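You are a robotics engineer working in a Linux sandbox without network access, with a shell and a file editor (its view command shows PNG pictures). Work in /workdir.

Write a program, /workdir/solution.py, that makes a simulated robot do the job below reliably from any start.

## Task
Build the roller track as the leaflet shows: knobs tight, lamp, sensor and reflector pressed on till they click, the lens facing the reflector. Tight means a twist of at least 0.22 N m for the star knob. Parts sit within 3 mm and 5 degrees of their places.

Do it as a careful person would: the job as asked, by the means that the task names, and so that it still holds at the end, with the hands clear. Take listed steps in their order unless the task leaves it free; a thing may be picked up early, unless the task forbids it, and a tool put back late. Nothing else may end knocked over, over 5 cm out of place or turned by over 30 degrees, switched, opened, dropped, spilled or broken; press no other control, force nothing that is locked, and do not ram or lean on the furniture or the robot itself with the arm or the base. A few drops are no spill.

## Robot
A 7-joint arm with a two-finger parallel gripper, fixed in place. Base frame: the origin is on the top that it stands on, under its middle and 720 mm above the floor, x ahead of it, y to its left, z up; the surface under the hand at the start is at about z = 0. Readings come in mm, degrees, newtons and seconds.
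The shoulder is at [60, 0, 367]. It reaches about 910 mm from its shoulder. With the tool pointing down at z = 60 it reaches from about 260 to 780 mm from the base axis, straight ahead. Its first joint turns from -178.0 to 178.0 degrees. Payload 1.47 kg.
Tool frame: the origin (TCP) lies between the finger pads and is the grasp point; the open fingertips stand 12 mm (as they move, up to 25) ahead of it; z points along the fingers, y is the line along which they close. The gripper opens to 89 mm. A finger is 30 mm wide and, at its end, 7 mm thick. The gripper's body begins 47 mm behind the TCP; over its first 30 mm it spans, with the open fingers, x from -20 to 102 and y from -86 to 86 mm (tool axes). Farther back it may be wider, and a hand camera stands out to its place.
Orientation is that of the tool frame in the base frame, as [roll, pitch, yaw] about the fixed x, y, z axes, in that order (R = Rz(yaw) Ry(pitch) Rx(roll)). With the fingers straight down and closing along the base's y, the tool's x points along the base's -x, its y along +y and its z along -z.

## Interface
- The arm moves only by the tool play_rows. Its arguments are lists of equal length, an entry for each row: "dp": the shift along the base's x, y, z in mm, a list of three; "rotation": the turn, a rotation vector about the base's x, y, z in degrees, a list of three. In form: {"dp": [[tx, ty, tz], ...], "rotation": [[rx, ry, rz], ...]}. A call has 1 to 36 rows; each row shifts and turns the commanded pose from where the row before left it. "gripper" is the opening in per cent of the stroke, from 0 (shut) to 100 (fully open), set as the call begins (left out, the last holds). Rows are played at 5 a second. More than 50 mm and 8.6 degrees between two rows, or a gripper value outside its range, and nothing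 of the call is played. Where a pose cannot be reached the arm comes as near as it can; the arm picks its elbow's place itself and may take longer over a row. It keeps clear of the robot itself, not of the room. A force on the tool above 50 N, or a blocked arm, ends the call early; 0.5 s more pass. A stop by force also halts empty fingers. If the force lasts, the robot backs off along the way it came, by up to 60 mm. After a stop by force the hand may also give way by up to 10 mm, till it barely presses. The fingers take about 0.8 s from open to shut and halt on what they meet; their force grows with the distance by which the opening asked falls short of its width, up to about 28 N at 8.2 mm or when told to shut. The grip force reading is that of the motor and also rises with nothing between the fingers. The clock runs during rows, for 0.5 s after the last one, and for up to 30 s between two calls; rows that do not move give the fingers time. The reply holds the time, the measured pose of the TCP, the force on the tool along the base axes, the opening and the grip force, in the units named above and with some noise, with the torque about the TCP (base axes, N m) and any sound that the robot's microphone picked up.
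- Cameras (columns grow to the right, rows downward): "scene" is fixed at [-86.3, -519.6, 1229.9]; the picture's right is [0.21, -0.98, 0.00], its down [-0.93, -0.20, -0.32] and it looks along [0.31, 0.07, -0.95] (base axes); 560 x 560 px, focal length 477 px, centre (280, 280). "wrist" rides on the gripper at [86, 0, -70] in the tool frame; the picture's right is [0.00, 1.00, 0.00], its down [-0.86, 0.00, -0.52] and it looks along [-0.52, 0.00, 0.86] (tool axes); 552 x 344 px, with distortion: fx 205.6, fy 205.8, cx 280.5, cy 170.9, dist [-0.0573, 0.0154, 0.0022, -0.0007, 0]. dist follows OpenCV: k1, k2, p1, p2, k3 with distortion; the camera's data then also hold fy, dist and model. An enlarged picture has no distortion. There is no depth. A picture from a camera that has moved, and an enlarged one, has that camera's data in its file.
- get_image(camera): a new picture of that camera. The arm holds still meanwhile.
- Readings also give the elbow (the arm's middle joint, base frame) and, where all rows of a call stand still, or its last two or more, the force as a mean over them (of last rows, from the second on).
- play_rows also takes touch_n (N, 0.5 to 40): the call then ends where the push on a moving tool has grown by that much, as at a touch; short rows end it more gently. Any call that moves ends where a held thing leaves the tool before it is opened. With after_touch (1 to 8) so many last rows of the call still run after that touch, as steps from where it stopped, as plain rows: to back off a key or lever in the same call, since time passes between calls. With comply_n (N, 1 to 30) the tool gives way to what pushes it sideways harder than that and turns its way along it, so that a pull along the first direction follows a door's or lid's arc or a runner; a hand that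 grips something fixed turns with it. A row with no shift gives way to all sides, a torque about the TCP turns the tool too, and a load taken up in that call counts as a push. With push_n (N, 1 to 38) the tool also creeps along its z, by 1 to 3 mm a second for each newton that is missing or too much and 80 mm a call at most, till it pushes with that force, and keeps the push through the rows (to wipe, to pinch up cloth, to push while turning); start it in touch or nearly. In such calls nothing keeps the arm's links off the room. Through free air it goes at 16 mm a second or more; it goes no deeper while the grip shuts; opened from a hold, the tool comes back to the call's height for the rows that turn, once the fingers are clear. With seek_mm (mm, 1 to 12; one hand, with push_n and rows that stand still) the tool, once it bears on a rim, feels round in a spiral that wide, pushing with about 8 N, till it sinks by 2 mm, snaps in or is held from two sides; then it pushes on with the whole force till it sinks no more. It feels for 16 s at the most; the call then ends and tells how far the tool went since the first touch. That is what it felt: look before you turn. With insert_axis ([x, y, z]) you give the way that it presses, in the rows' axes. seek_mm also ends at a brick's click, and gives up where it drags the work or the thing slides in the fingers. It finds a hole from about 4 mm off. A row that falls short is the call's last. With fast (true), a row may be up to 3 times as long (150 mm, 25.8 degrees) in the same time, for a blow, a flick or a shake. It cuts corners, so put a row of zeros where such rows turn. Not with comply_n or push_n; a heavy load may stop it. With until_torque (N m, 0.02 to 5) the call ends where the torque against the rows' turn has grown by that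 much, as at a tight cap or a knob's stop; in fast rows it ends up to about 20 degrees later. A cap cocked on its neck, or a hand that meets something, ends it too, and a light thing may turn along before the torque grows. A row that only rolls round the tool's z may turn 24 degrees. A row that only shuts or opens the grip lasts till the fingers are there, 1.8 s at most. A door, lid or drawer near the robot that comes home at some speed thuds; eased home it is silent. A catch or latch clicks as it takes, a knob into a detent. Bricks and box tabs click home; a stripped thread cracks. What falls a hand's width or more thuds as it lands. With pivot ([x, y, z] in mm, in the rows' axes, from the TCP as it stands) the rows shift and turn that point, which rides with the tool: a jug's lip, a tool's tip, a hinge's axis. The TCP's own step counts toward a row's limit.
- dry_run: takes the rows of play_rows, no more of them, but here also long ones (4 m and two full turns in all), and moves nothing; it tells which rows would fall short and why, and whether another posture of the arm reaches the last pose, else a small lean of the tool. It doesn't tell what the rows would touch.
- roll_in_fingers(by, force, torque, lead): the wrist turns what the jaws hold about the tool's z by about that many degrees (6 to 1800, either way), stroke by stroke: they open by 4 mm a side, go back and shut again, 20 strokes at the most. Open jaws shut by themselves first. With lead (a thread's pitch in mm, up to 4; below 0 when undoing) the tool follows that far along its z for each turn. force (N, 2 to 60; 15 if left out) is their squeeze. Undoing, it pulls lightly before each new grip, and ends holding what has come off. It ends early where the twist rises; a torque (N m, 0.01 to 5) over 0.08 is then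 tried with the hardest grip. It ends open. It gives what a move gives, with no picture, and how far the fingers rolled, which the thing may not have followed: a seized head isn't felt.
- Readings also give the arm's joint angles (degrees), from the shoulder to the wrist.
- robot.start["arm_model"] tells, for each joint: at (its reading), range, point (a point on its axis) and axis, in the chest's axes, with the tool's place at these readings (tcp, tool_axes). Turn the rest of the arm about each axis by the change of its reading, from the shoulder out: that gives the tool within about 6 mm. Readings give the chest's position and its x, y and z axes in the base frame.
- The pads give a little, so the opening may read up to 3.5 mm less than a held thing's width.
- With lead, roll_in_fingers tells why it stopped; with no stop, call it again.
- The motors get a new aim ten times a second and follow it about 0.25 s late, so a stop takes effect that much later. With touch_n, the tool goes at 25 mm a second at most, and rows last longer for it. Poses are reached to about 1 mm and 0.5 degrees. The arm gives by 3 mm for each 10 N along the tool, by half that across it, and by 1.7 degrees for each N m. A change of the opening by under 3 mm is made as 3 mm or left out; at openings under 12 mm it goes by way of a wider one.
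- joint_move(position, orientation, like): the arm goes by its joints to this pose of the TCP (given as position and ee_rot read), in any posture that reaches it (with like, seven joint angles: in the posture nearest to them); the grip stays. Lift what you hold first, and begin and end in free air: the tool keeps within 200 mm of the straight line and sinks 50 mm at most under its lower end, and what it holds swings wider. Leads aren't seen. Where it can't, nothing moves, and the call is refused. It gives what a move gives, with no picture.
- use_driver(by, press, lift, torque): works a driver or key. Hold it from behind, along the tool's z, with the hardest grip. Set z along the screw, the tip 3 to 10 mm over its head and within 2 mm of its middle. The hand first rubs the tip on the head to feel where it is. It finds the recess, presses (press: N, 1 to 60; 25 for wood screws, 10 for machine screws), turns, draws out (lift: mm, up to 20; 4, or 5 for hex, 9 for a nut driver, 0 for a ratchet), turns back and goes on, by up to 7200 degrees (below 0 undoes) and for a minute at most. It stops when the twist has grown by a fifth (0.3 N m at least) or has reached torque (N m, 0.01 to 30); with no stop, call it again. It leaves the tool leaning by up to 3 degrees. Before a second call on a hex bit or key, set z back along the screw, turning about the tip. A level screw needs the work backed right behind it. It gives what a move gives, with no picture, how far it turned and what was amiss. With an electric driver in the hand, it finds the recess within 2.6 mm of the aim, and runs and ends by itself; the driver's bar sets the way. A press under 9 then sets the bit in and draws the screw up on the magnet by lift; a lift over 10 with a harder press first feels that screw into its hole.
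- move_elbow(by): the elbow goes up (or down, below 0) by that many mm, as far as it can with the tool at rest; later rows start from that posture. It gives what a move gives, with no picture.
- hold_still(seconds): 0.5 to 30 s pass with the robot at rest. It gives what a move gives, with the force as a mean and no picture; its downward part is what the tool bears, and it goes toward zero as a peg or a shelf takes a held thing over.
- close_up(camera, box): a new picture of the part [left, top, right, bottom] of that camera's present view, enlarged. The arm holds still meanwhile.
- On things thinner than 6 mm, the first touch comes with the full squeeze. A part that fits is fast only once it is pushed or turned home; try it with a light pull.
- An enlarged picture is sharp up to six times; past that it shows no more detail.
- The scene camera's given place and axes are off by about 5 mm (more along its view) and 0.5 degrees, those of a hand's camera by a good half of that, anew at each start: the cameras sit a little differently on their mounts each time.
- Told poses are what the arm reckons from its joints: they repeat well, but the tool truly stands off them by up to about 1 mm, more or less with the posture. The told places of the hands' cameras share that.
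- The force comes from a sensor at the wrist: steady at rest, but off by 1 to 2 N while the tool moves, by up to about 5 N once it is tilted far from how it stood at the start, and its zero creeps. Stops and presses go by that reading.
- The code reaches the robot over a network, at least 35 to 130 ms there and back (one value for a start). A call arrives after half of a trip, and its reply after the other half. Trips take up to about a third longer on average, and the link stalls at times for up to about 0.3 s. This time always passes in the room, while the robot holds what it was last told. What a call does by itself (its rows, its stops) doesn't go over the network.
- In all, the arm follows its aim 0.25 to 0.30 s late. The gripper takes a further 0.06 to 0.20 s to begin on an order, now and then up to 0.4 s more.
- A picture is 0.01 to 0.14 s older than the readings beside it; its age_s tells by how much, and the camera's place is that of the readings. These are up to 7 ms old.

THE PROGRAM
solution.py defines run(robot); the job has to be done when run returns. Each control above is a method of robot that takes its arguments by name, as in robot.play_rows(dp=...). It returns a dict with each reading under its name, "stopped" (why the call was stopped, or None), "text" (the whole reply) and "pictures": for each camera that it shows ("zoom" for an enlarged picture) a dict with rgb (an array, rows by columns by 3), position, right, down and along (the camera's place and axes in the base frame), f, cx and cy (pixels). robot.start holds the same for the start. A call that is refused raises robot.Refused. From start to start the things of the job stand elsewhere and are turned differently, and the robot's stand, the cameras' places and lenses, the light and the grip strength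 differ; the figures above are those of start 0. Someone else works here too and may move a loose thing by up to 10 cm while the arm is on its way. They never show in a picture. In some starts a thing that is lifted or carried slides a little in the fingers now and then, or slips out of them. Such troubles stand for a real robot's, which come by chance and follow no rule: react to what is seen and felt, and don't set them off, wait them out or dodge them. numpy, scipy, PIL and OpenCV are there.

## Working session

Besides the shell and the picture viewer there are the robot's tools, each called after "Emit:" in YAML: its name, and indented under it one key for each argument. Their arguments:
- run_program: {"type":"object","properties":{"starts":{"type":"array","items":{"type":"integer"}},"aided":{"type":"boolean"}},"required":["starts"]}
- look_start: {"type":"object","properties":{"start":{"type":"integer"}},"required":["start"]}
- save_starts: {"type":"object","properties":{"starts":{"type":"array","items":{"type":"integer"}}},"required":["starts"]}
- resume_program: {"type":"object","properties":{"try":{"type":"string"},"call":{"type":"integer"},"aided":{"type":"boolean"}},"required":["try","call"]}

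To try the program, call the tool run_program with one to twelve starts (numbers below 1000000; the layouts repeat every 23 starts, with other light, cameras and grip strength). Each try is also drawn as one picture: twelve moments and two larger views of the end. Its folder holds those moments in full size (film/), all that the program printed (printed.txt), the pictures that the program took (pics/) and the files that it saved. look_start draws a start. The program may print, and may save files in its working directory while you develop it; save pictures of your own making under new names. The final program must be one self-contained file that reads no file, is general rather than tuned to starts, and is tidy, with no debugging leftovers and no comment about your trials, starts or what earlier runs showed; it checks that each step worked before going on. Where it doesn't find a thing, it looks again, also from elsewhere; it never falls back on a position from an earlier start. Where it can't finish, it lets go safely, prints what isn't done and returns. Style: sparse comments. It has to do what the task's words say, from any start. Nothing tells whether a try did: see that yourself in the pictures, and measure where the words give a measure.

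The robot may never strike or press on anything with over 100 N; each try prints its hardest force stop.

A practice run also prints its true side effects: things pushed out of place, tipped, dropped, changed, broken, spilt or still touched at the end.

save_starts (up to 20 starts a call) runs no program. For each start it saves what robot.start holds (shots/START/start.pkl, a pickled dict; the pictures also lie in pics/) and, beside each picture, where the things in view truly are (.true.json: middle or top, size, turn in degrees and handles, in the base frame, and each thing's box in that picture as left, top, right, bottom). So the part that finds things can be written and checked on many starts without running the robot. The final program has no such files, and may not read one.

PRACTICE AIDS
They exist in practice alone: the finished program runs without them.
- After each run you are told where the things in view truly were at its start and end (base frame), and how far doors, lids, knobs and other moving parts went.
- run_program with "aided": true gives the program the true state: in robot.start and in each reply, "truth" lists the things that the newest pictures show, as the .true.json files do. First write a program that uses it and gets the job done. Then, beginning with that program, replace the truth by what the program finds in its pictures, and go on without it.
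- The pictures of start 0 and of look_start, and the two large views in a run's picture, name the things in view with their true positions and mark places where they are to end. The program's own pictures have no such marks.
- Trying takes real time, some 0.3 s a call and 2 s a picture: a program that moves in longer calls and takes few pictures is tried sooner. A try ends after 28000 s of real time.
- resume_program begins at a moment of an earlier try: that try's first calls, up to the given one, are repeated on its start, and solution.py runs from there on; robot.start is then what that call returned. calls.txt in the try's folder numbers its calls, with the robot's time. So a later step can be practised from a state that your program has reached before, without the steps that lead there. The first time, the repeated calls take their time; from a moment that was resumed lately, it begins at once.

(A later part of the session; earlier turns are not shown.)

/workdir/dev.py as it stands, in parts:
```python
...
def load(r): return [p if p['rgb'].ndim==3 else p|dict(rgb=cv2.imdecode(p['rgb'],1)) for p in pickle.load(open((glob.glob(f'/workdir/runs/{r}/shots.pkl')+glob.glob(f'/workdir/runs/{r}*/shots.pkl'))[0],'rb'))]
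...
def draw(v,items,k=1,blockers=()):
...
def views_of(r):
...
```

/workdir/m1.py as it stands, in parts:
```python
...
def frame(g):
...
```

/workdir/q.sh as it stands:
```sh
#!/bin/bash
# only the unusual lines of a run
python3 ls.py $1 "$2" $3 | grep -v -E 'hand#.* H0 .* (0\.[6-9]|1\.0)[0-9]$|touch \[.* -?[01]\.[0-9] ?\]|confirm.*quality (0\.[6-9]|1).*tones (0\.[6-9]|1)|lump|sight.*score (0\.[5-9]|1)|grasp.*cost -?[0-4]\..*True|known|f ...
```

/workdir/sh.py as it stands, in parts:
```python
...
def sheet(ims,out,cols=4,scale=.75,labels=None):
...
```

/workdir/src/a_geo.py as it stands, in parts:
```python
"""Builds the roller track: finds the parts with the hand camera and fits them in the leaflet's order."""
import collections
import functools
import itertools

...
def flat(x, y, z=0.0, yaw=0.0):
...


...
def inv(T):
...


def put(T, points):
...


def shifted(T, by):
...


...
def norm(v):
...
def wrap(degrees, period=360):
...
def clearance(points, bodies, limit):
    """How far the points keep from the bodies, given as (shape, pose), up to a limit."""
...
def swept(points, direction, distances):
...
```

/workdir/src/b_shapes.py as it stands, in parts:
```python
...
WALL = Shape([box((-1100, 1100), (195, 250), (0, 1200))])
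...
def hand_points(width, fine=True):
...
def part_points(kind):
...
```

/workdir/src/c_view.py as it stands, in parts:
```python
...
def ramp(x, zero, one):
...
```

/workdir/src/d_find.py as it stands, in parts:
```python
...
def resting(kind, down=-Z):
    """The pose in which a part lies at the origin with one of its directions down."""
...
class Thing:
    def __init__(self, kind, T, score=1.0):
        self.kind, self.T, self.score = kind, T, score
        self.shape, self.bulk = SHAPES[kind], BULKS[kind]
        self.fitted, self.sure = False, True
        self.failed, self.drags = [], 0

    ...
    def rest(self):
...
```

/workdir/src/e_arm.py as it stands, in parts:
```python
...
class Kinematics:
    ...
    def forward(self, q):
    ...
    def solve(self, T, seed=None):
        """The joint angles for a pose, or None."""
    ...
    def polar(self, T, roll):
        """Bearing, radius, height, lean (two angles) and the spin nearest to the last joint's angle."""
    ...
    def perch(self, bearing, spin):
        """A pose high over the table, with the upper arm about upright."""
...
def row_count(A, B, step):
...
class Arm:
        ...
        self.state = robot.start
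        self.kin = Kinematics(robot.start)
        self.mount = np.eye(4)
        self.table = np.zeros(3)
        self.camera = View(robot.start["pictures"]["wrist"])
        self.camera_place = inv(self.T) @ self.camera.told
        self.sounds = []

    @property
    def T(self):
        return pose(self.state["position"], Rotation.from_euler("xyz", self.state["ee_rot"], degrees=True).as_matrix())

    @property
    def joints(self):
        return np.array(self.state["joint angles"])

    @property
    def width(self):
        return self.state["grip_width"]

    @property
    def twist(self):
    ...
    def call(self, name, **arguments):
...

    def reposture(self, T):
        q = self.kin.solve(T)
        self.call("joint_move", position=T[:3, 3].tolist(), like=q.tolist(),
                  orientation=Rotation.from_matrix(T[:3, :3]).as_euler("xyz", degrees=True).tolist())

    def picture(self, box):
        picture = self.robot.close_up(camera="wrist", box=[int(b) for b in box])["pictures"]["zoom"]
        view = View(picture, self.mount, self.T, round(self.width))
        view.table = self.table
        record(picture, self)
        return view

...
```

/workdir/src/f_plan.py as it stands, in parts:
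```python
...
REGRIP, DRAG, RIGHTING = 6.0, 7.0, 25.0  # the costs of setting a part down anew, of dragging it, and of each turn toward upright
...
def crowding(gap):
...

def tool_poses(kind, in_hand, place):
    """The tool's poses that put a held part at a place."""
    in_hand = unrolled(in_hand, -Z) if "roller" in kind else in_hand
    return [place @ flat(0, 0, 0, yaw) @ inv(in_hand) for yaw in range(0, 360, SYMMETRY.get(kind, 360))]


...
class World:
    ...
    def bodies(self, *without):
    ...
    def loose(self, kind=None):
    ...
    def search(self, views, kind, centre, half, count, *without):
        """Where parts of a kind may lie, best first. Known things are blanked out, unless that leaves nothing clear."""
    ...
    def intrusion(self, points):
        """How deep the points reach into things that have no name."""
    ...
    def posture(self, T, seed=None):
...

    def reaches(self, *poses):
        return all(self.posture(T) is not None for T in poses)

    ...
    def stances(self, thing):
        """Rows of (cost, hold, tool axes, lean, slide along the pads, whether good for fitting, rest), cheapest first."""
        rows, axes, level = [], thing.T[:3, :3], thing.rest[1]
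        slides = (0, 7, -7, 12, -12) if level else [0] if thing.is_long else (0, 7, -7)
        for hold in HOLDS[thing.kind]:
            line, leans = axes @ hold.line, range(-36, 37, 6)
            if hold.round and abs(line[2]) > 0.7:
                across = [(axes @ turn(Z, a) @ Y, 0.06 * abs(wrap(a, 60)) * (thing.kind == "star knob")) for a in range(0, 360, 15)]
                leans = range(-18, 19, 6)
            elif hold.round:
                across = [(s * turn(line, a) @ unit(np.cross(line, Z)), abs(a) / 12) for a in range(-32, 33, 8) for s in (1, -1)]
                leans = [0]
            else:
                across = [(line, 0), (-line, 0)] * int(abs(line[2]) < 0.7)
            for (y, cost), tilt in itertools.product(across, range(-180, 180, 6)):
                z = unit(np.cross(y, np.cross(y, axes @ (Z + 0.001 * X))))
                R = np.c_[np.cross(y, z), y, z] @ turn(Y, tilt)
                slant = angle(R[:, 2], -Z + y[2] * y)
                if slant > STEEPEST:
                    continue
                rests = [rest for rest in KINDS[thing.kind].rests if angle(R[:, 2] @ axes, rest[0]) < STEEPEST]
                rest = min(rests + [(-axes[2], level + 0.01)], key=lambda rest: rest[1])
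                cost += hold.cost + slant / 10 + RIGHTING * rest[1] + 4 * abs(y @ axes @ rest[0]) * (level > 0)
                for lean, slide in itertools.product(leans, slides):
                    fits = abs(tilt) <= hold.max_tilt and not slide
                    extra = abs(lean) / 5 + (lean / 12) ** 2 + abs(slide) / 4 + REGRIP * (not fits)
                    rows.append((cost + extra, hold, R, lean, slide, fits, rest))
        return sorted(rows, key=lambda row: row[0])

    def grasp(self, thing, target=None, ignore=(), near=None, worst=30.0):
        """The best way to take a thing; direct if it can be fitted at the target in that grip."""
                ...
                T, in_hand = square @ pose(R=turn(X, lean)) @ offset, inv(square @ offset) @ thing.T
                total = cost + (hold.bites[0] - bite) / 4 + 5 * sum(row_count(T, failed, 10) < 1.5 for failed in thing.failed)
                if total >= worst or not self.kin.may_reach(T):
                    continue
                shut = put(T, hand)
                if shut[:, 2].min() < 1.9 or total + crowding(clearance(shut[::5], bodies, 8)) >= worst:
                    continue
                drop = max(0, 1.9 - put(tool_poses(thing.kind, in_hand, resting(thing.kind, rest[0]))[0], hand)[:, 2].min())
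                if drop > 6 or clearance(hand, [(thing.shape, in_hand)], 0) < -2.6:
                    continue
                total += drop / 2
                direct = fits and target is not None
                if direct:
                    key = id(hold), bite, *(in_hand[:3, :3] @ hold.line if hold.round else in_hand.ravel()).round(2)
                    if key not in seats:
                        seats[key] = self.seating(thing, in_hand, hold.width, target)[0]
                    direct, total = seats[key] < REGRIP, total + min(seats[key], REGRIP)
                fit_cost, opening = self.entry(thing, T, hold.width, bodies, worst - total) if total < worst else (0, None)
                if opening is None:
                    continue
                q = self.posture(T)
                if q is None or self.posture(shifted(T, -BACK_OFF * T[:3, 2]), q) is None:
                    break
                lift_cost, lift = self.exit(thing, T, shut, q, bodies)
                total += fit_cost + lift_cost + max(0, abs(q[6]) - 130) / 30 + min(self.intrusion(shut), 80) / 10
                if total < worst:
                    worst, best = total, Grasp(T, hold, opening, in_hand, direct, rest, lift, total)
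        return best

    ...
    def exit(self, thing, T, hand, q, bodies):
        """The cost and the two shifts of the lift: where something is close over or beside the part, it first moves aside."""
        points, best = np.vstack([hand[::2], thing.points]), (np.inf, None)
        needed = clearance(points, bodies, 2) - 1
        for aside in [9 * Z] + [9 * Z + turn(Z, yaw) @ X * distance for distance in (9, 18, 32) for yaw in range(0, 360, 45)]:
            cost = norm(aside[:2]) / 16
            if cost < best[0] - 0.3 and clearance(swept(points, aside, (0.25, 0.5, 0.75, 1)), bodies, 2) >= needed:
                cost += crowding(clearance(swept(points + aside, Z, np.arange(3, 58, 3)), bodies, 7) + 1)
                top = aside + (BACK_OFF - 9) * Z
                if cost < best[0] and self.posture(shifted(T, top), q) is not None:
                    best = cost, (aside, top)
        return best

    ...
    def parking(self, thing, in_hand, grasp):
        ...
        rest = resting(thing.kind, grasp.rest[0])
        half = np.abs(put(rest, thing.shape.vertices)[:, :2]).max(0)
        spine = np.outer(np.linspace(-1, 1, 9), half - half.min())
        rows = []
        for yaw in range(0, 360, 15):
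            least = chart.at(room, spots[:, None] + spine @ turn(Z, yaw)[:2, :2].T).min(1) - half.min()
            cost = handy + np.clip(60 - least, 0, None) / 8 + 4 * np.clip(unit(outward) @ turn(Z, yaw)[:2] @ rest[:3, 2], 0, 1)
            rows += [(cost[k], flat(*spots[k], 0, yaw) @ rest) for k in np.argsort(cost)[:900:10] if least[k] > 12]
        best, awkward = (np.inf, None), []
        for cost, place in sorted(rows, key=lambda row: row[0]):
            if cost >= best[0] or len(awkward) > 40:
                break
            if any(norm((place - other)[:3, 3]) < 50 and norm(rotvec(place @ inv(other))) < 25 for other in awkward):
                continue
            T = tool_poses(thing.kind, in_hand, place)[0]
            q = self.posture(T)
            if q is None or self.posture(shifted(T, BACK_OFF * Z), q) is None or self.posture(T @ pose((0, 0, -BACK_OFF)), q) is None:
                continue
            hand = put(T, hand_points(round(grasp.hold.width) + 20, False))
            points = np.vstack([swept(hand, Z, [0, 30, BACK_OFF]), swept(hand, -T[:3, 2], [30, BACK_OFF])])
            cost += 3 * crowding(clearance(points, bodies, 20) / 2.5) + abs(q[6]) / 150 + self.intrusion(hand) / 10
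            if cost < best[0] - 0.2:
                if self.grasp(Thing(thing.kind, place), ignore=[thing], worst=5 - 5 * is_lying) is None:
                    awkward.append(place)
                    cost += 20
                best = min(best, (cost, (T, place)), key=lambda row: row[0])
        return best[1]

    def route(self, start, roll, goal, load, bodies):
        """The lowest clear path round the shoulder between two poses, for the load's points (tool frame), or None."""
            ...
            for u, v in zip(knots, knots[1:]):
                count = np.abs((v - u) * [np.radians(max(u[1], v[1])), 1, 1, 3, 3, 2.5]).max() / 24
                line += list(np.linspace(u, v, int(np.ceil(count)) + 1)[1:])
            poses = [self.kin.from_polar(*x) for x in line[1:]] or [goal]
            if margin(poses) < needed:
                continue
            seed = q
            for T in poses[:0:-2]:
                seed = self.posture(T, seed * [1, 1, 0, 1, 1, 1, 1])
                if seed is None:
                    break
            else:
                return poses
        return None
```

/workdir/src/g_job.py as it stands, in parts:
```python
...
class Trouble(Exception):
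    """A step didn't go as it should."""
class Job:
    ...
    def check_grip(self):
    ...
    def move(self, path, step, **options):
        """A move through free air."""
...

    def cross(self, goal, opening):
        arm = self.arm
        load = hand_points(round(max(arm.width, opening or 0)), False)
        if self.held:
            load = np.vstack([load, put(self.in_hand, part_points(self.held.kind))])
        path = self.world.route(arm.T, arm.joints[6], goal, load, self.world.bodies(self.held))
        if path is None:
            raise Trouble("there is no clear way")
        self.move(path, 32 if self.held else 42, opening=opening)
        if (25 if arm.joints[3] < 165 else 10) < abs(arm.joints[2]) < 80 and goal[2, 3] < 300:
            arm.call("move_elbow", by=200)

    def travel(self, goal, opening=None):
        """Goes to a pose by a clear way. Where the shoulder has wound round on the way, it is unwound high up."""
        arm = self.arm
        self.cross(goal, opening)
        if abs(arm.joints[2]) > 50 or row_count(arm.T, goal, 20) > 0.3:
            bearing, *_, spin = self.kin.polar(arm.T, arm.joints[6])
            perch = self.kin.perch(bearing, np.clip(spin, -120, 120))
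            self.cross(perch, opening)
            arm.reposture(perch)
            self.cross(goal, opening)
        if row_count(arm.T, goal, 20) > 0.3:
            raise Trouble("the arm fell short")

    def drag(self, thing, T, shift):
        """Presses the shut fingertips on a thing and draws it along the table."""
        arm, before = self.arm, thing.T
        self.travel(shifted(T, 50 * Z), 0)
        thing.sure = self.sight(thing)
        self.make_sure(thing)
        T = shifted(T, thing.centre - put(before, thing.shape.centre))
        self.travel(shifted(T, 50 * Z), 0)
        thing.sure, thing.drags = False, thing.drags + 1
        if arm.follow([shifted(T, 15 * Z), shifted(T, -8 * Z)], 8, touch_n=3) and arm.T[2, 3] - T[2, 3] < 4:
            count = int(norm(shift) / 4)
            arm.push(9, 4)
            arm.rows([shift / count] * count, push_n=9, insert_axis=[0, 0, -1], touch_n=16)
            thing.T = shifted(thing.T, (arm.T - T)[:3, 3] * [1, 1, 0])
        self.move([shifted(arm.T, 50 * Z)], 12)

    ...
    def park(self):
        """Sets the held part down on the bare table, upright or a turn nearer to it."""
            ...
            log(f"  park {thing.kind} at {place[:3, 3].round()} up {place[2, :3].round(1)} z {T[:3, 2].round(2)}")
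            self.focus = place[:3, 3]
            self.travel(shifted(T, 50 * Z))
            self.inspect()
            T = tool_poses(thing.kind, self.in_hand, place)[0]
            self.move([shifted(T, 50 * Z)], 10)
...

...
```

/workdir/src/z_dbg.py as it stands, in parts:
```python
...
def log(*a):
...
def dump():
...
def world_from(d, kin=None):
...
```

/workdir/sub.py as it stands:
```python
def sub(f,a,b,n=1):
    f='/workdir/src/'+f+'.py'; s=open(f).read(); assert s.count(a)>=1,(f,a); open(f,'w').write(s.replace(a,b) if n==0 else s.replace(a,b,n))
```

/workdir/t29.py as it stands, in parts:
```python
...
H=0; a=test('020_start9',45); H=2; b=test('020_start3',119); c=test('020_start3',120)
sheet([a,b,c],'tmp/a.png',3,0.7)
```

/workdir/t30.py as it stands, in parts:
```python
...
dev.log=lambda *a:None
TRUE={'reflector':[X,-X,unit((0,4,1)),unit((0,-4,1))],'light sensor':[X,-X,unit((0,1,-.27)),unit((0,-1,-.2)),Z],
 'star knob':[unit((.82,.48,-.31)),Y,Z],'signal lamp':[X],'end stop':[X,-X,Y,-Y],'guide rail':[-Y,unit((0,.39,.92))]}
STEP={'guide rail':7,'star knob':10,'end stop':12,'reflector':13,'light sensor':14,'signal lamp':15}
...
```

```bash
cd /workdir && for s in 25 32; do echo "== $s"; ./q.sh 022_start$s | cut -c1-120 | uniq | head -40; done; tail -32 runs/022_start32/log.txt | cut -c1-220 | grep -v -E "^ +[~^]"
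```

```text
== 25
[0 steel roller]
 grasp end stop cost 0.8 h[30.] open 46 direct False z [-0. -0. -1.] rest 0
 park end stop at [83. -411. 0.] up [0. 0. 1.] z [0. -0. -1.]
INJECT end stop 5 16
TROUBLE the end stop slipped out
 examined end stop [284.1 -315. 12.1] up [-0. 1. -0.] yaw -113 [0.94, 0.08]
 grasp star knob cost 0.8 h[28.] open 44 direct False z [-0. -0. -1.] rest 0
 park star knob at [93. -401. 0.] up [0. 0. 1.] z [0. 0. -1.]
INJECT star knob 5 25
TROUBLE the star knob slipped out
 examined star knob [244.6 -435.4 12.9] up [-0.01 0.95 0.32] yaw -0 [0.92, 0.22]
 grasp end stop cost 44.7 hold [-15. 0. 22.5] open 59 direct False z [0.13 0.58 -0.8 ] rest 1
 park end stop at [106. -461. 50.] up [1. 0. 0.] z [-0. -0.82 -0.58]
   ! 225.1  6: the held thing left the tool
TROUBLE the end stop slipped out
 examined end stop [271.4 -334.4 12.2] up [-0. 1. 0.01] yaw -110 [0.96, 0.96]
 drag star knob cost 40.0 by [25. -0. 0.]
 examined star knob [259.7 -433.8 12.8] up [-0.01 0.95 0.31] yaw 10 [0.93, 0.29]
 grasp star knob cost 12.1 h[28.] open 44 direct False z [-0.16 0.28 -0.95] rest 0
 park star knob at [83. -461. 0.] up [0. 0. 1.] z [0.11 -0.8 -0.59]
TROUBLE there is no clear way
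 park star knob at [83. -461. 0.] up [0. 0. 1.] z [0.11 -0.8 -0.59]
TROUBLE there is no clear way
 park star knob at [83. -461. 0.] up [0. 0. 1.] z [0.11 -0.8 -0.59]
TROUBLE there is no clear way
 park star knob at [83. -461. 0.] up [0. 0. 1.] z [0.11 -0.8 -0.59]
TROUBLE there is no clear way
 park star knob at [83. -461. 0.] up [0. 0. 1.] z [0.11 -0.8 -0.59]
TROUBLE there is no clear way
 park star knob at [83. -461. 0.] up [0. 0. 1.] z [0.11 -0.8 -0.59]
TROUBLE there is no clear way
Traceback (most recent call last):
<run_path>.Trouble: there is no clear way

== 32
[0 steel roller]
 grasp star knob cost 0.2 h[28.] open 52 direct False z [-0. -0. -1.] rest 0
 park star knob at [93. -349. 0.] up [0. 0. 1.] z [0. -0. -1.]
INJECT star knob 3 13
TROUBLE the star knob slipped out
 examined star knob [300.3 -395.9 12.4] up [-0.83 0.47 0.3 ] yaw -153 [0.94, 0.14]
 grasp star knob cost 10.1 h[28.] open 52 direct False z [0.26 -0.19 -0.95] rest 0
 hand#34 H1 0.9 0.1 -1.3 -1.0 0.91
 park star knob at [13. -489. 0.] up [0. 0. 1.] z [0.01 -0.82 -0.57]
INJECT star knob 17 21
TROUBLE the star knob slipped out
   ! 184.5 {'out of reach approached as far as the arm can': 'row 17 (row 17: joint 6 7 at its end (1 is at the shoulder
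 examined star knob [17. -571.3 14.8] up [-0.01 -1. -0.02] yaw -126 [0.94, 0.14]
Traceback (most recent call last):
Refused: it found no way there; nothing moved

  File "solution.py", line 2037, in install
    self.lower(step)
  File "solution.py", line 1917, in lower
    self.travel(shifted(T, (step.lead_in + 22) * Z))
  File "solution.py", line 1769, in travel
    arm.reposture(perch)
  File "solution.py", line 1107, in reposture
    self.call("joint_move", position=T[:3, 3].tolist(), like=q.tolist(),
              orientation=Rotation.from_matrix(T[:3, :3]).as_euler("xyz", degrees=True).tolist())
  File "solution.py", line 1058, in call
    self.state = getattr(self.robot, name)(**arguments)
  File "solution.py", line 2138, in f
    r = getattr(self.r, name)(**a); self.truth = r.get('truth')
    return self._answer()
Refused: it found no way there; nothing moved

    . 256.1 play_ [0.0 0.0 -194.8] {'touch_n': 4} p[409.4 -249.8 185.7] r[-180.0 0.0 0.0] F[0.0 0.1 -1.5] T[0.0 0.0 -0.01] w29.6/28.1 q[-83 57 76 106 120 -70 -166]  
    . 261.1 play_ [0.0 0.0 -185.2] {'touch_n': 4} p[409.4 -249.8 83.8] r[180.0 0.0 0.0] F[-0.2 0.2 -1.5] T[-0.01 -0.04 0.0] w29.6/28.1 q[-78 65 66 108 109 -61 -161] stopped in row 12: the force on the tool changed by as 
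    . 262.3 play_ [0.0 0.0 0.0] {'gripper': 47.2} p[409.5 -249.8 83.9] r[180.0 0.0 0.0] F[-0.28 0.13 -0.33] T[0.02 -0.08 0.0] w41.6/0.0 q[-78 65 66 108 109 -61 -161]  
    . 264.1 play_ [0.0 0.0 60.0] {} p[409.7 -250.8 144.5] r[180.0 0.0 0.0] F[-0.1 0.2 0.2] T[0.0 -0.03 0.0] w41.6/0.0 q[-81 60 72 107 115 -66 -164]  
    . 265.8 play_ [0.0 0.0 75.5] {} p[409.3 -250.2 219.3] r[180.0 0.0 0.0] F[-0.3 -0.3 0.2] T[0.05 -0.06 -0.01] w41.6/0.1 q[-84 56 79 104 122 -74 -168]  
```

```bash
cd /workdir && for s in 28 30; do echo "== $s"; ./q.sh 022_start$s | cut -c1-120 | head -34; done
```

```text
== 28
 -1.000e-02 -1.100e-01 -4.000e-01] 0.8
[4 steel roller]
   ! 237.3  5: the arm was blocked (arm near the robot's body)
TROUBLE a part is caught
 examined steel roller [244.7 94.9 20.8] up [-0. 0. 1.] yaw -180 [0.62, 0.62]
[6 guide rail]
INJECT guide rail 3 15
   ! 370.4 {'heard': 'thud'}
TROUBLE the guide rail slipped out
 examined guide rail [496.1 -561.6 11. ] up [0. 0. 1.] yaw -97 [0.99, 0.88]
INJECT guide rail 12 14
TROUBLE the guide rail slipped out
 examined guide rail [451.7 -308.7 15.5] up [-0. 0.01 1. ] yaw -87 [0.94, 0.82, 0.42, 0.42]
[7 guide rail]
 drag guide rail cost 9.5 by [25. 0. 0.]
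 examined guide rail [444. -223.5 11. ] up [0. 0. 1.] yaw -84 [0.91, 0.91]
[8 star knob]
INJECT star knob 5 21
TROUBLE the star knob slipped out
 examined star knob [269.1 -451.6 14.5] up [0.87 -0.49 0.02] yaw -5 [0.83, 0.1]
TROUBLE there is no way to grip the star knob
 examined star knob [269. -451.6 14.5] up [-0.86 0.51 0.02] yaw 175 [0.83, 0.31]
TROUBLE there is no way to grip the star knob
 examined star knob [269.1 -451.5 14.8] up [-0.87 0.5 0.04] yaw 174 [0.85, 0.38]
TROUBLE there is no way to grip the star knob
 examined star knob [269. -451.6 14.9] up [-0.86 0.5 0.01] yaw 176 [0.82, 0.1]
TROUBLE there is no way to grip the star knob
 examined star knob [269. -451.7 14.5] up [0.87 -0.49 0.01] yaw -4 [0.85, 0.35]
TROUBLE there is no way to grip the star knob
 examined star knob [269. -451.7 14.9] up [-0.87 0.5 0.01] yaw 176 [0.88, 0.08]
TROUBLE there is no way to grip the star knob
 examined star knob [269.1 -451.6 14.6] up [-0.87 0.5 0.01] yaw 176 [0.85, 0.08]
TROUBLE there is no way to grip the star knob
 examined star knob [269.1 -451.6 14.5] up [-0.01 -1. 0.02] yaw -2 [0.83, 0.42]
== 30
[0 steel roller]
 grasp end stop cost 0.8 h[30.] open 46 direct False z [0. -0. -1.] rest 0
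 park end stop at [43. -410. 0.] up [0. 0. 1.] z [-0. -0. -1.]
INJECT end stop 1 17
TROUBLE the end stop slipped out
 examined end stop [283.2 -388.8 22.5] up [0. 0. 1.] yaw 144 [0.95, 0.17]
 grasp end stop cost 0.8 h[30.] open 46 direct False z [0. -0. -1.] rest 0
 park end stop at [43. -410. 0.] up [0. 0. 1.] z [-0. -0. -1.]
[6 guide rail]
INJECT guide rail 4 7
TROUBLE the guide rail slipped out
 examined guide rail [452.5 -269.7 2. ] up [-0. -0.38 -0.93] yaw -89 [0.93, 0.83]
INJECT guide rail 6 14
TROUBLE the guide rail slipped out
 examined guide rail [415.3 -463. 11. ] up [0. 0. 1.] yaw -88 [0.95, 0.69]
 drag guide rail cost 40.0 by [4. -100. 0.]
 examined guide rail [415.2 -462.8 11. ] up [0. 0. 1.] yaw -88 [0.96, 0.75]
 examined guide rail [418.5 -565. 11. ] up [0. 0. 1.] yaw -88 [0.96, 0.95]
[7 guide rail]
TROUBLE there is no way to grip the guide rail
 examined guide rail [455.5 -268. 2.3] up [-0. -0.38 -0.92] yaw -87 [0.91, 0.83]
TROUBLE there is no way to grip the guide rail
 examined guide rail [455.6 -267.8 2.8] up [0. -0.38 -0.92] yaw -87 [0.89, 0.23]
TROUBLE there is no way to grip the guide rail
 examined guide rail [455.6 -267.9 2.8] up [0. -0.38 -0.92] yaw -87 [0.86, 0.4]
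TROUBLE there is no way to grip the guide rail
 examined guide rail [455.4 -267.8 2.5] up [0. -0.38 -0.92] yaw -87 [0.88, 0.38]
TROUBLE there is no way to grip the guide rail
 examined guide rail [455.5 -268. 2.9] up [0. -0.38 -0.92] yaw -87 [0.85, 0.18]
TROUBLE there is no way to grip the guide rail
 examined guide rail [455.5 -268. 2.8] up [0. -0.38 -0.92] yaw -87 [0.89, 0.32]
TROUBLE there is no way to grip the guide rail
 examined guide rail [455.6 -268. 2.8] up [0. -0.38 -0.92] yaw -87 [0.86, 0.46]
TROUBLE there is no way to grip the guide rail
```

```bash
cd /workdir && awk '/park star knob at \[ *13/{f=1} f' runs/022_start32/log.txt | grep -E "^    \. " | grep -v hold_ | sed -E 's/ F\[[^]]*\] T\[[^]]*\]//; s/\{[^}]*\} p/p/' | cut -c5-170 | head -28; python3 - <<'E'
import pickle
d=pickle.load(open('/workdir/runs/022_start32/state00.pkl','rb')); print(d['start']['arm_model']['range'])
E
```

```text
. 168.2 play_ [-239.6 -73.9 6.4] p[47.3 -459.2 120.1] r[-164.1 -39.9 -109.7] w33.6/28.4 q[-120 32 26 156 3 -46 -2]  
. 170.0 play_ [-34.0 -10.6 -29.7] p[12.2 -470.5 89.9] r[179.8 -54.9 -89.2] w47.2/0.1 q[-117 50 15 149 -8 -70 -17]  
. 171.3 play_ [0.0 0.0 0.0] p[12.4 -470.6 90.1] r[179.9 -54.9 -89.3] w0.0/22.5 q[-117 50 15 149 -8 -70 -17]  
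. 174.1 play_ [-0.4 40.9 28.8] p[12.2 -429.8 119.3] r[179.9 -55.0 -89.3] w0.0/23.3 q[-118 44 14 158 -9 -73 -16]  
. 179.4 play_ [0.2 -40.8 200.7] p[12.4 -470.6 319.9] r[-179.9 0.2 -15.9] w88.8/0.0 q[-88 32 -13 75 -173 -74 95]  
. 184.5 play_ [-0.1 0.0 0.2] p[12.5 -470.2 319.2] r[-179.9 -0.2 -134.1] w88.8/0.0 q[-56 63 -91 82 -117 -95 176]  {'out of reach approached as far as the arm can': 'ro
. 185.7 play_ [4.3 42.4 60.8] p[16.3 -426.3 379.6] r[180.0 -0.3 -133.6] w88.8/0.0 q[-49 52 -94 87 -128 -94 175]  
. 190.1 joint  p[17.5 -427.4 379.6] r[-179.9 -0.1 -134.2] w88.8/0.0 q[-93 -9 -2 118 0 71 39]  
. 192.2 play_ [-5.1 -43.2 -59.6] p[12.0 -471.1 320.7] r[-179.9 0.0 -175.7] w88.8/0.1 q[-93 1 -3 117 0 62 80]  
. 201.2 play_ [-16.6 -88.3 -166.2] p[-4.8 -559.5 153.7] r[179.8 0.1 150.5] w88.8/0.0 q[-92 31 -5 106 4 44 110]  
. 206.3 play_ [20.1 -37.1 -0.1] p[15.0 -596.7 154.4] r[179.9 -0.1 -94.2] w88.8/0.0 q[-108 38 17 95 -14 49 8]  
. 211.5 play_ [25.6 33.8 0.1] p[40.6 -562.9 154.4] r[-179.8 0.0 20.8] w88.8/0.0 q[-127 38 40 104 -32 50 -92]  
. 212.7 move_  p[41.1 -561.9 153.7] r[-179.8 -0.1 20.8] w88.8/0.0 q[-112 33 23 105 -17 46 -102]  {'out of reach approached as far as the arm can': 'row 1'}
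. 226.4 play_ [78.4 344.7 -47.7] p[119.5 -217.8 107.1] r[-172.0 -1.5 -70.2] w51.5/0.2 q[-98 -13 28 175 45 20 -43]  
. 227.2 move_  p[119.2 -218.0 107.0] r[-172.0 -1.5 -70.1] w51.5/0.0 q[-98 -13 28 175 45 20 -43]  {'out of reach approached as far as the arm can': 'row 1'}
. 230.0 play_ [0.7 -1.3 -0.6] p[120.0 -219.4 106.2] r[-172.1 -1.0 -70.1] w51.5/0.0 q[-99 -12 29 175 44 20 -42]  
. 231.9 play_ [4.0 1.1 -29.5] p[124.4 -218.2 76.7] r[-172.1 -1.0 -70.1] w51.5/0.0 q[-95 1 28 172 54 9 -50]  
. 234.4 play_ [5.7 1.4 -44.5] p[129.6 -216.8 32.2] r[-172.1 -0.6 -70.1] w51.5/0.1 q[-122 33 55 162 82 -19 -84]  
. 235.6 play_ [0.0 0.0 0.0] p[129.5 -216.7 32.0] r[-172.1 -0.6 -70.1] w29.6/28.0 q[-122 33 55 162 82 -19 -84]  
. 239.2 play_ [0.0 0.0 75.0] p[129.6 -216.8 106.9] r[-172.0 -0.5 -70.2] w29.6/27.7 q[-148 36 83 155 122 -33 -124]  
. 243.4 play_ [153.2 57.1 -0.8] p[282.6 -159.4 105.3] r[-179.8 -0.4 0.0] w29.6/27.9 q[-98 45 78 148 109 -47 -142]  
. 244.7 move_  p[283.3 -159.2 106.1] r[-179.8 -0.4 -0.1] w29.6/28.1 q[-80 24 55 142 138 -30 -168]  {'out of reach approached as far as the arm can': 'row 1'}
. 247.7 play_ [126.9 -90.5 273.9] p[409.4 -250.8 380.0] r[180.0 0.1 0.0] w29.6/28.3 q[-82 49 89 85 131 -93 -176]  
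. 256.1 play_ [0.0 0.0 -194.8] p[409.4 -249.8 185.7] r[-180.0 0.0 0.0] w29.6/28.1 q[-83 57 76 106 120 -70 -166]  
. 261.1 play_ [0.0 0.0 -185.2] p[409.4 -249.8 83.8] r[180.0 0.0 0.0] w29.6/28.1 q[-78 65 66 108 109 -61 -161] stopped in row 12: the force on the tool changed by as m
. 262.3 play_ [0.0 0.0 0.0] p[409.5 -249.8 83.9] r[180.0 0.0 0.0] w41.6/0.0 q[-78 65 66 108 109 -61 -161]  
. 264.1 play_ [0.0 0.0 60.0] p[409.7 -250.8 144.5] r[180.0 0.0 0.0] w41.6/0.0 q[-81 60 72 107 115 -66 -164]  
. 265.8 play_ [0.0 0.0 75.5] p[409.3 -250.2 219.3] r[180.0 0.0 0.0] w41.6/0.1 q[-84 56 79 104 122 -74 -168]  
[[-175.0, 175.0], [-116.0, 118.0], [-175.0, 175.0], [-3.0, 181.0], [-175.0, 175.0], [-95.0, 178.0], [-175.0, 175.0]]
```

```bash
cd /workdir && grep -B12 -m1 "there is no clear way" runs/022_start25/log.txt | sed -E 's/ F\[[^]]*\] T\[[^]]*\]//' | cut -c1-170 | tail -8;  grep -B4 -m1 "the held thing left" runs/022_start25/log.txt | cut -c1-200; grep -B3 -A3 "arm was blocked" runs/022_start28/log.txt | cut -c1-200 | head -8; grep -B1 "examined star knob" runs/022_start28/log.txt | head -3 | cut -c1-100;  grep -B12 -m1 "examined star knob" runs/022_start28/log.txt | grep picture
```

```text
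    . 310.1 play_ [-7.1 13.2 -42.2] {'touch_n': 6} p[263.0 -442.2 35.9] r[172.1 17.5 -85.3] w38.5/0.0 q[-51 46 -15 102 12 53 11]  
    . 311.3 play_ [0.0 0.0 0.0] {'gripper': 0.0} p[263.8 -442.0 35.8] r[172.1 17.5 -85.0] w33.1/24.4 q[-51 46 -15 102 12 53 11]  
    . 315.0 play_ [0.0 0.0 75.0] {'touch_n': 12} p[263.3 -442.5 110.9] r[172.1 17.5 -85.0] w33.1/25.0 q[-50 37 -17 103 10 61 12]  
    . 316.0 hold_  {'seconds': 0.5} p[263.3 -442.4 110.7] r[172.1 17.5 -85.0] w33.1/25.0 q[-50 37 -17 103 10 61 12]  
    # picture 56
  hand#56 H0 -0.0 0.1 0.1 -0.0 0.99
  park star knob at [  83. -461.    0.] up [0. 0. 1.] z [ 0.11 -0.8  -0.59]
TROUBLE there is no clear way
    . 222.7 hold_  {'seconds': 0.5} p[290.9 -303.3 109.0] r[174.0 35.9 -112.7] F[0.04 -0.08 -1.45] T[0.05 -0.01 -0.01] w46.4/24.4 q[-65 28 1 121 24 63 30]  
    # picture 43
  hand#43 H0 -1.2 3.5 1.1 -0.8 0.61
  park end stop at [ 106. -461.   50.] up [1. 0. 0.] z [-0.   -0.82 -0.58]
    . 225.1 play_ [-207.7 -134.5 -21.2] {} p[245.8 -358.7 150.1] r[-178.2 15.6 -104.7] F[0.2 0.0 -0.3] T[0.01 0.04 0.0] w0.0/2.1 q[-64 13 -4 132 16 48 26] stopped in row 6: the held thing left the too
    . 231.4 play_ [-3.6 0.2 -29.8] {'touch_n': 6} p[250.0 94.7 83.3] r[-180.0 6.0 0.2] F[-0.2 -0.1 -0.3] T[0.03 -0.03 0.0] w51.6/0.1 q[-1 -4 32 175 21 15 10]  
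    . 233.8 play_ [-3.8 -0.0 -45.2] {'touch_n': 6} p[247.0 94.2 37.7] r[-180.0 6.0 -0.2] F[0.0 0.1 -0.1] T[-0.02 0.0 0.01] w51.6/0.0 q[12 14 7 173 -13 -1 32]  
    . 235.0 play_ [0.0 0.0 0.0] {'gripper': 0.0} p[247.1 95.1 38.0] r[-180.0 5.9 -0.1] F[-0.36 1.41 0.06] T[0.04 0.01 0.04] w29.6/28.3 q[12 14 7 173 -13 -1 32]  
    . 237.3 play_ [0.0 0.0 75.0] {'touch_n': 12} p[247.0 94.7 66.9] r[179.9 6.0 -0.2] F[0.1 0.1 -1.7] T[-0.02 -0.01 0.01] w29.6/28.0 q[-15 3 40 175 5 8 21] stopped in row 5: the arm was blocked (arm n
    . 239.5 play_ [0.1 0.4 -28.9] {'touch_n': 15} p[247.7 95.1 37.9] r[179.9 5.9 -0.1] F[0.0 0.3 0.1] T[-0.01 -0.05 0.06] w30.0/27.7 q[12 14 6 172 -18 -1 36] stopped in row 6: the force on the tool ch
    . 240.7 play_ [0.0 0.0 0.0] {'gripper': 47.2} p[247.7 95.1 37.8] r[179.9 5.9 -0.1] F[-0.05 0.15 -0.11] T[0.02 -0.04 0.0] w42.0/0.1 q[12 14 6 172 -18 -1 36]  
    . 242.9 play_ [6.2 0.1 59.7] {} p[253.5 94.8 97.3] r[179.9 5.9 -0.1] F[-0.2 -0.1 -0.5] T[0.01 -0.03 0.0] w42.0/0.0 q[-6 -10 38 174 27 21 6]  
   lump star knob [ 289. -466.   72.] up [-0.12  0.96 -0.25] fill 0.37 score 0.10 others [(0.1, 1), 
  examined star knob [ 269.1 -451.6   14.5] up [ 0.87 -0.49  0.02] yaw -5 [0.83, 0.1]
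--
    # picture 92
    # picture 93
    # picture 94
```

```bash
cd /workdir && cat > tmp/e4.py <<'E'
from sub import sub
s=open('src/g_job.py').read()
a=s.index('    def cross(self'); b=s.index('    def drag(self')
s=s[:a]+'''    def cross(self, goal, opening):
        """Goes to a pose by a clear way; tells whether it got there."""
        arm = self.arm
        load = hand_points(round(max(arm.width, opening or 0)), False)
        if self.held:
            load = np.vstack([load, put(self.in_hand, part_points(self.held.kind))])
        path = self.world.route(arm.T, arm.joints[6], goal, load, self.world.bodies(self.held))
        if path is None:
            return False
        self.move(path, 32 if self.held else 42, opening=opening)
        if (25 if arm.joints[3] < 165 else 10) < abs(arm.joints[2]) < 80 and goal[2, 3] < 300:
            arm.call("move_elbow", by=200)
        return row_count(arm.T, goal, 20) < 0.3

    def unwind(self, goal, opening):
        """Brings the joints back to their plain posture, high up and far from the wall."""
        arm, kin = self.arm, self.kin
        bearing, *_, spin = kin.polar(arm.T, arm.joints[6])
        bearing = min(np.arange(-110, 71, 10), key=lambda b: abs(b - bearing) - 3 * self.world.elbow_room(kin.perch(b, 0)))
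        self.cross(kin.perch(bearing, np.clip(spin, -150, 150)), opening)
        if arm.T[2, 3] < 280:
            self.move([shifted(arm.T, Z * (330 - arm.T[2, 3]))], 25)
        log("  unwind", arm.joints.round())
        arm.reposture(kin.perch(bearing, np.clip(wrap(kin.polar(goal, 0)[5]), -120, 120)))
        self.check_grip()

    def travel(self, goal, opening=None):
        if self.arm.is_wound or not self.cross(goal, opening) or self.arm.is_wound:
            self.unwind(goal, opening)
            if not self.cross(goal, opening):
                raise Trouble("the arm finds no way")

'''+s[b:]
open('src/g_job.py','w').write(s)
s=open('src/e_arm.py').read()
a=s.index('    def reposture'); b=s.index('    def picture')
s=s[:a]+'''    def reposture(self, T):
        """Swings the joints to the plain posture for a pose, in stages if it won't go at once."""
        for stages in (1, 2, 4):
            with contextlib.suppress(self.robot.Refused):
                for q in np.linspace(self.joints, self.kin.solve(T), stages + 1)[1:]:
                    stage = self.kin.forward(q)[0]
                    self.call("joint_move", position=stage[:3, 3].tolist(), like=q.tolist(),
                              orientation=Rotation.from_matrix(stage[:3, :3]).as_euler("xyz", degrees=True).tolist())
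                return

'''+s[b:]
s=s.replace('''    @property
    def width(self):''','''    @property
    def is_wound(self):
        return abs(self.joints[2]) > 55 or abs(self.joints[4]) > 115

    @property
    def width(self):''')
open('src/e_arm.py','w').write(s)
sub('a_geo','import collections\n','import collections\nimport contextlib\n')
sub('f_plan','''    def reaches(self''','''    def elbow_room(self, T):
        return clearance(T[None, :3, 3], [body for body in self.fixtures if body[0] is WALL], 300)

    def reaches(self''')
sub('f_plan','''                seed = self.posture(T, seed * [1, 1, 0, 1, 1, 1, 1])
                if seed is None:''','''                seed = self.posture(T, seed * [1, 1, 0, 1, 1, 1, 1])
                if seed is None and (seed := self.posture(T)) is None:''')
sub('f_plan','''def tool_poses(''','''def strain(q):
    """The cost of a posture with the wrist nearly straight, where the arm winds itself up, or with the elbow shut."""
    return 2 * ramp(q[5], 22, -8) + ramp(q[3], 171, 177) + max(0, abs(q[6]) - 130) / 30


def tool_poses(''')
sub('f_plan','max(0, abs(q[6]) - 130) / 30 + min(self.intrusion(shut), 80) / 10','strain(q) + min(self.intrusion(shut), 80) / 10')
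sub('f_plan','''                if cost < best[0] and self.posture(shifted(T, top), q) is not None:
                    best = cost, (aside, top)
''','''                if cost < best[0] and (raised := self.posture(shifted(T, top), q)) is not None:
                    best = min(best, (cost + 3 * ramp(raised[3], 171, 177), (aside, top)), key=lambda pair: pair[0])
''')
sub('f_plan','+ abs(q[6]) / 150 + self.intrusion(hand) / 10','+ abs(q[6]) / 150 + 3 * strain(q) + self.intrusion(hand) / 10')
sub('f_plan','best, awkward = (np.inf, None), []','best, awkward = (np.inf, None), list(thing.bad_places)')
sub('d_find','self.failed, self.drags = [], 0','self.failed, self.bad_places, self.drags = [], [], 0')
sub('g_job','''            self.focus = place[:3, 3]
            self.travel(shifted(T, 50 * Z))
''','''            self.focus = place[:3, 3]
            thing.bad_places.append(place)
            self.travel(shifted(T, 50 * Z))
''')
E
python3 tmp/e4.py; grep -n "def ramp" -A4 src/c_view.py; cat > t33.py <<'E'
from t30 import *
w=world_from(pickle.load(open('runs/022_start28/state08.pkl','rb'))); vs=views_of('022_start28'); kind='star knob'
th=min(w.loose(kind),key=lambda t:norm(t.centre-[240,-549,18]))
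f=w.search(vs[92:95],kind,np.array([269,-451.6,14]),80,2,th); th.T=f[0].T; print(f[0].score,inv(w.frame)@th.T,put(inv(w.frame),th.centre))
sheet([draw(v,[(th.shape,th.T)]) for v in vs[92:95]],'tmp/a.png',3,0.7)
t=time.time(); g=w.grasp(th,worst=60); print(g and (g.cost,g.hold.centre,g.T),time.time()-t)
pickle.dump(th.T,open('tmp/knobT.pkl','wb'))
E
OMP_NUM_THREADS=1 python3 t33.py
```

```text
3:def ramp(x, zero, one):
4-    return np.clip((x - zero) / (one - zero), 0, 1)
5-
6-
7-def grey(rg, bg):
0.8419533749925733 [[  0.    -0.05  -1.   179.35]
 [  0.49  -0.87   0.04 -14.42]
 [ -0.87  -0.49   0.02  14.14]
 [  0.     0.     0.     1.  ]] [161.87 -13.7   14.54]
None 2.6541802883148193
```

View /workdir/tmp/a.png

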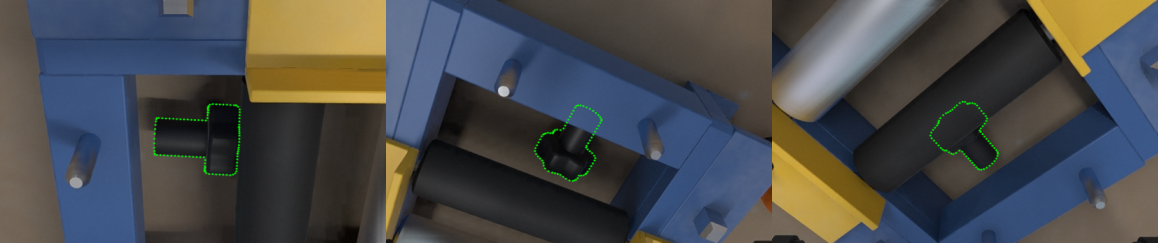

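```bash
cd /workdir && cat > tmp/e5.py <<'E'
from sub import sub
sub('f_plan','for distance in (9, 18, 32) for yaw','for distance in (4, 10, 18, 32) for yaw')
sub('f_plan','''                cost += crowding(clearance(swept(points + aside, Z, np.arange(3, 58, 3)), bodies, 7) + 1)
''','''                gap = clearance(swept(points + aside, Z, np.arange(3, 58, 3)), bodies, 7)
                cost += crowding(gap + 1) if gap > 0 else 7 - 6 * gap if gap > -1.8 else np.inf
''')
sub('f_plan','slides = (0, 7, -7, 12, -12) if level','slides = (0, 4, -4, 8, -8, 12, -12) if level')
sub('f_plan','clearance(hand, [(thing.shape, in_hand)], 0) < -2.6','clearance(hand_points(round(hold.width) + 9), [(thing.shape, in_hand)], 2) < 1.4')
E
python3 tmp/e5.py; cat > t33.py <<'E'
from t30 import *
w=world_from(pickle.load(open('runs/022_start28/state08.pkl','rb'))); kind='star knob'
th=min(w.loose(kind),key=lambda t:norm(t.centre-[240,-549,18])); T0=pickle.load(open('tmp/knobT.pkl','rb'))
rng=np.random.default_rng(0)
th.T=T0; g=w.grasp(th); print(g and (g.cost,g.hold.centre,g.T[:3,2],g.opening,g.lift))
def pocket(kind,k):
    w=world_from(pickle.load(open(f'runs/018_start5/state{STEP[kind]:02d}.pkl','rb'))); th=w.loose(kind)[0]; out=[]
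    for n in range(k):
        while True:
            down=([-Z]+TRUE[kind])[rng.integers(len(TRUE[kind])+1)]
            th.T=w.frame@flat(rng.uniform(150,185),rng.uniform(-50,50),0,rng.uniform(0,360))@resting(kind,down)
            if clearance(th.points,w.bodies(th),3)>0: break
        g=w.grasp(th); d=None if g else w.drag(th,None,40)
        out.append(f"{put(inv(w.frame),th.centre)[:2].round().astype(int)}/{th.rest[1]}:"+(f"{g.cost-RIGHTING*g.rest[1]:.0f}" if g else 'D' if d else 'X'))
    print(kind,' '.join(out),flush=True)
import sys
for kind in ('star knob','reflector','light sensor','signal lamp'): pocket(kind,10)
E
OMP_NUM_THREADS=1 timeout 550 python3 t33.py; tail -3 runs/022_start30/calls.txt
```

```text
(np.float64(42.697510573911316), array([ 0.,  0., 28.]), array([-0.14,  0.03, -0.99]), 52, (array([-0., -4.,  9.]), array([-0., -4., 75.])))
star knob [150  36]/1:X [156  36]/2:20 [160  -8]/1:X [173  19]/1:X [155  22]/1:X [167  39]/1:X [163   7]/1:X [162 -11]/1:X [158  12]/1:X [152 -16]/2:X
reflector [160  17]/1:X [167  -7]/1:X [151  26]/1:X [162  -7]/1:X [170 -24]/0:20 [160  -9]/0:28 [171  35]/0:X [168 -16]/1:X [176  36]/1:X [164  41]/0:X
light sensor [157   3]/1:X [153   0]/1:X [153 -10]/1:X [182  27]/1:X [172   0]/1:X [168  29]/0:X [178  -2]/1:X [178 -18]/1:X [158 -14]/1:X [154  -9]/1:X
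signal lamp [170 -41]/0:X [169 -28]/0:X [150  21]/1:X [155   9]/1:X [155 -19]/1:X [162 -26]/0:X [170  -2]/1:X [164  -3]/0:D [158  20]/1:X [164 -21]/1:X
494 1066.1 s hold_still
495 1066.1 s close_up
496 1097.9 s play_rows
```

```bash
cd /workdir && ls && wc -l src/*.py && cat build.py && cat tmp/inj.py && cat q.sh
```

```text
base.py
build.py
dev.py
exp1.py
exp2.py
exp3.py
exp4.py
exp5.py
exp6.py
fs.py
k.py
lg.py
ls.py
m1.py
m2.py
m3.py
mont.py
pics
q.sh
runs
sh.py
shots
solution.py
src
src_bak1
src_bak2
src_bak3
start0
sub.py
t1.py
t10.py
t11.py
t12.py
t13.py
t14.py
t15.py
t16.py
t17.py
t18.py
t19.py
t2.py
t20.py
t21.py
t22.py
t23.py
t24.py
t25.py
t26.py
t27.py
t28.py
t29.py
t3.py
t30.py
t31.py
t32.py
t33.py
t4.py
t5.py
t6.py
t7.py
t8.py
t9.py
tmp
top.py
tri.py
truth.py
   221 src/a_geo.py
   146 src/b_shapes.py
   249 src/c_view.py
   318 src/d_find.py
   194 src/e_arm.py
   389 src/f_plan.py
   596 src/g_job.py
    84 src/z_dbg.py
  2197 total
import sys,glob
files=[f for f in sorted(glob.glob('/workdir/src/*.py'))]+sys.argv[1:]
open('/workdir/solution.py','w').write('\n\n'.join(open(f).read() for f in files))
INJECT = {'guide rail': 2, 'star knob': 2, 'end stop': 1, 'reflector': 1, 'light sensor': 1, 'signal lamp': 1}
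SHORT = True
#!/bin/bash
# only the unusual lines of a run
python3 ls.py $1 "$2" $3 | grep -v -E 'hand#.* H0 .* (0\.[6-9]|1\.0)[0-9]$|touch \[.* -?[01]\.[0-9] ?\]|confirm.*quality (0\.[6-9]|1).*tones (0\.[6-9]|1)|lump|sight.*score (0\.[5-9]|1)|grasp.*cost -?[0-4]\..*True|known|felt \[.* -?[06]\.[0-9] ?\]|^ frame|touch \[.* ([6-9]|1[0-2])\.[0-9] ?\]' | awk '/^STEP/{s=$2" "$3" "$4;next}{if(s){print "["s"]";s=""};print}' | sed -E 's/stopped in row//; s/; the commanded.*//; s/hold \[0\. 0\. /h[/' | cut -c1-130
```

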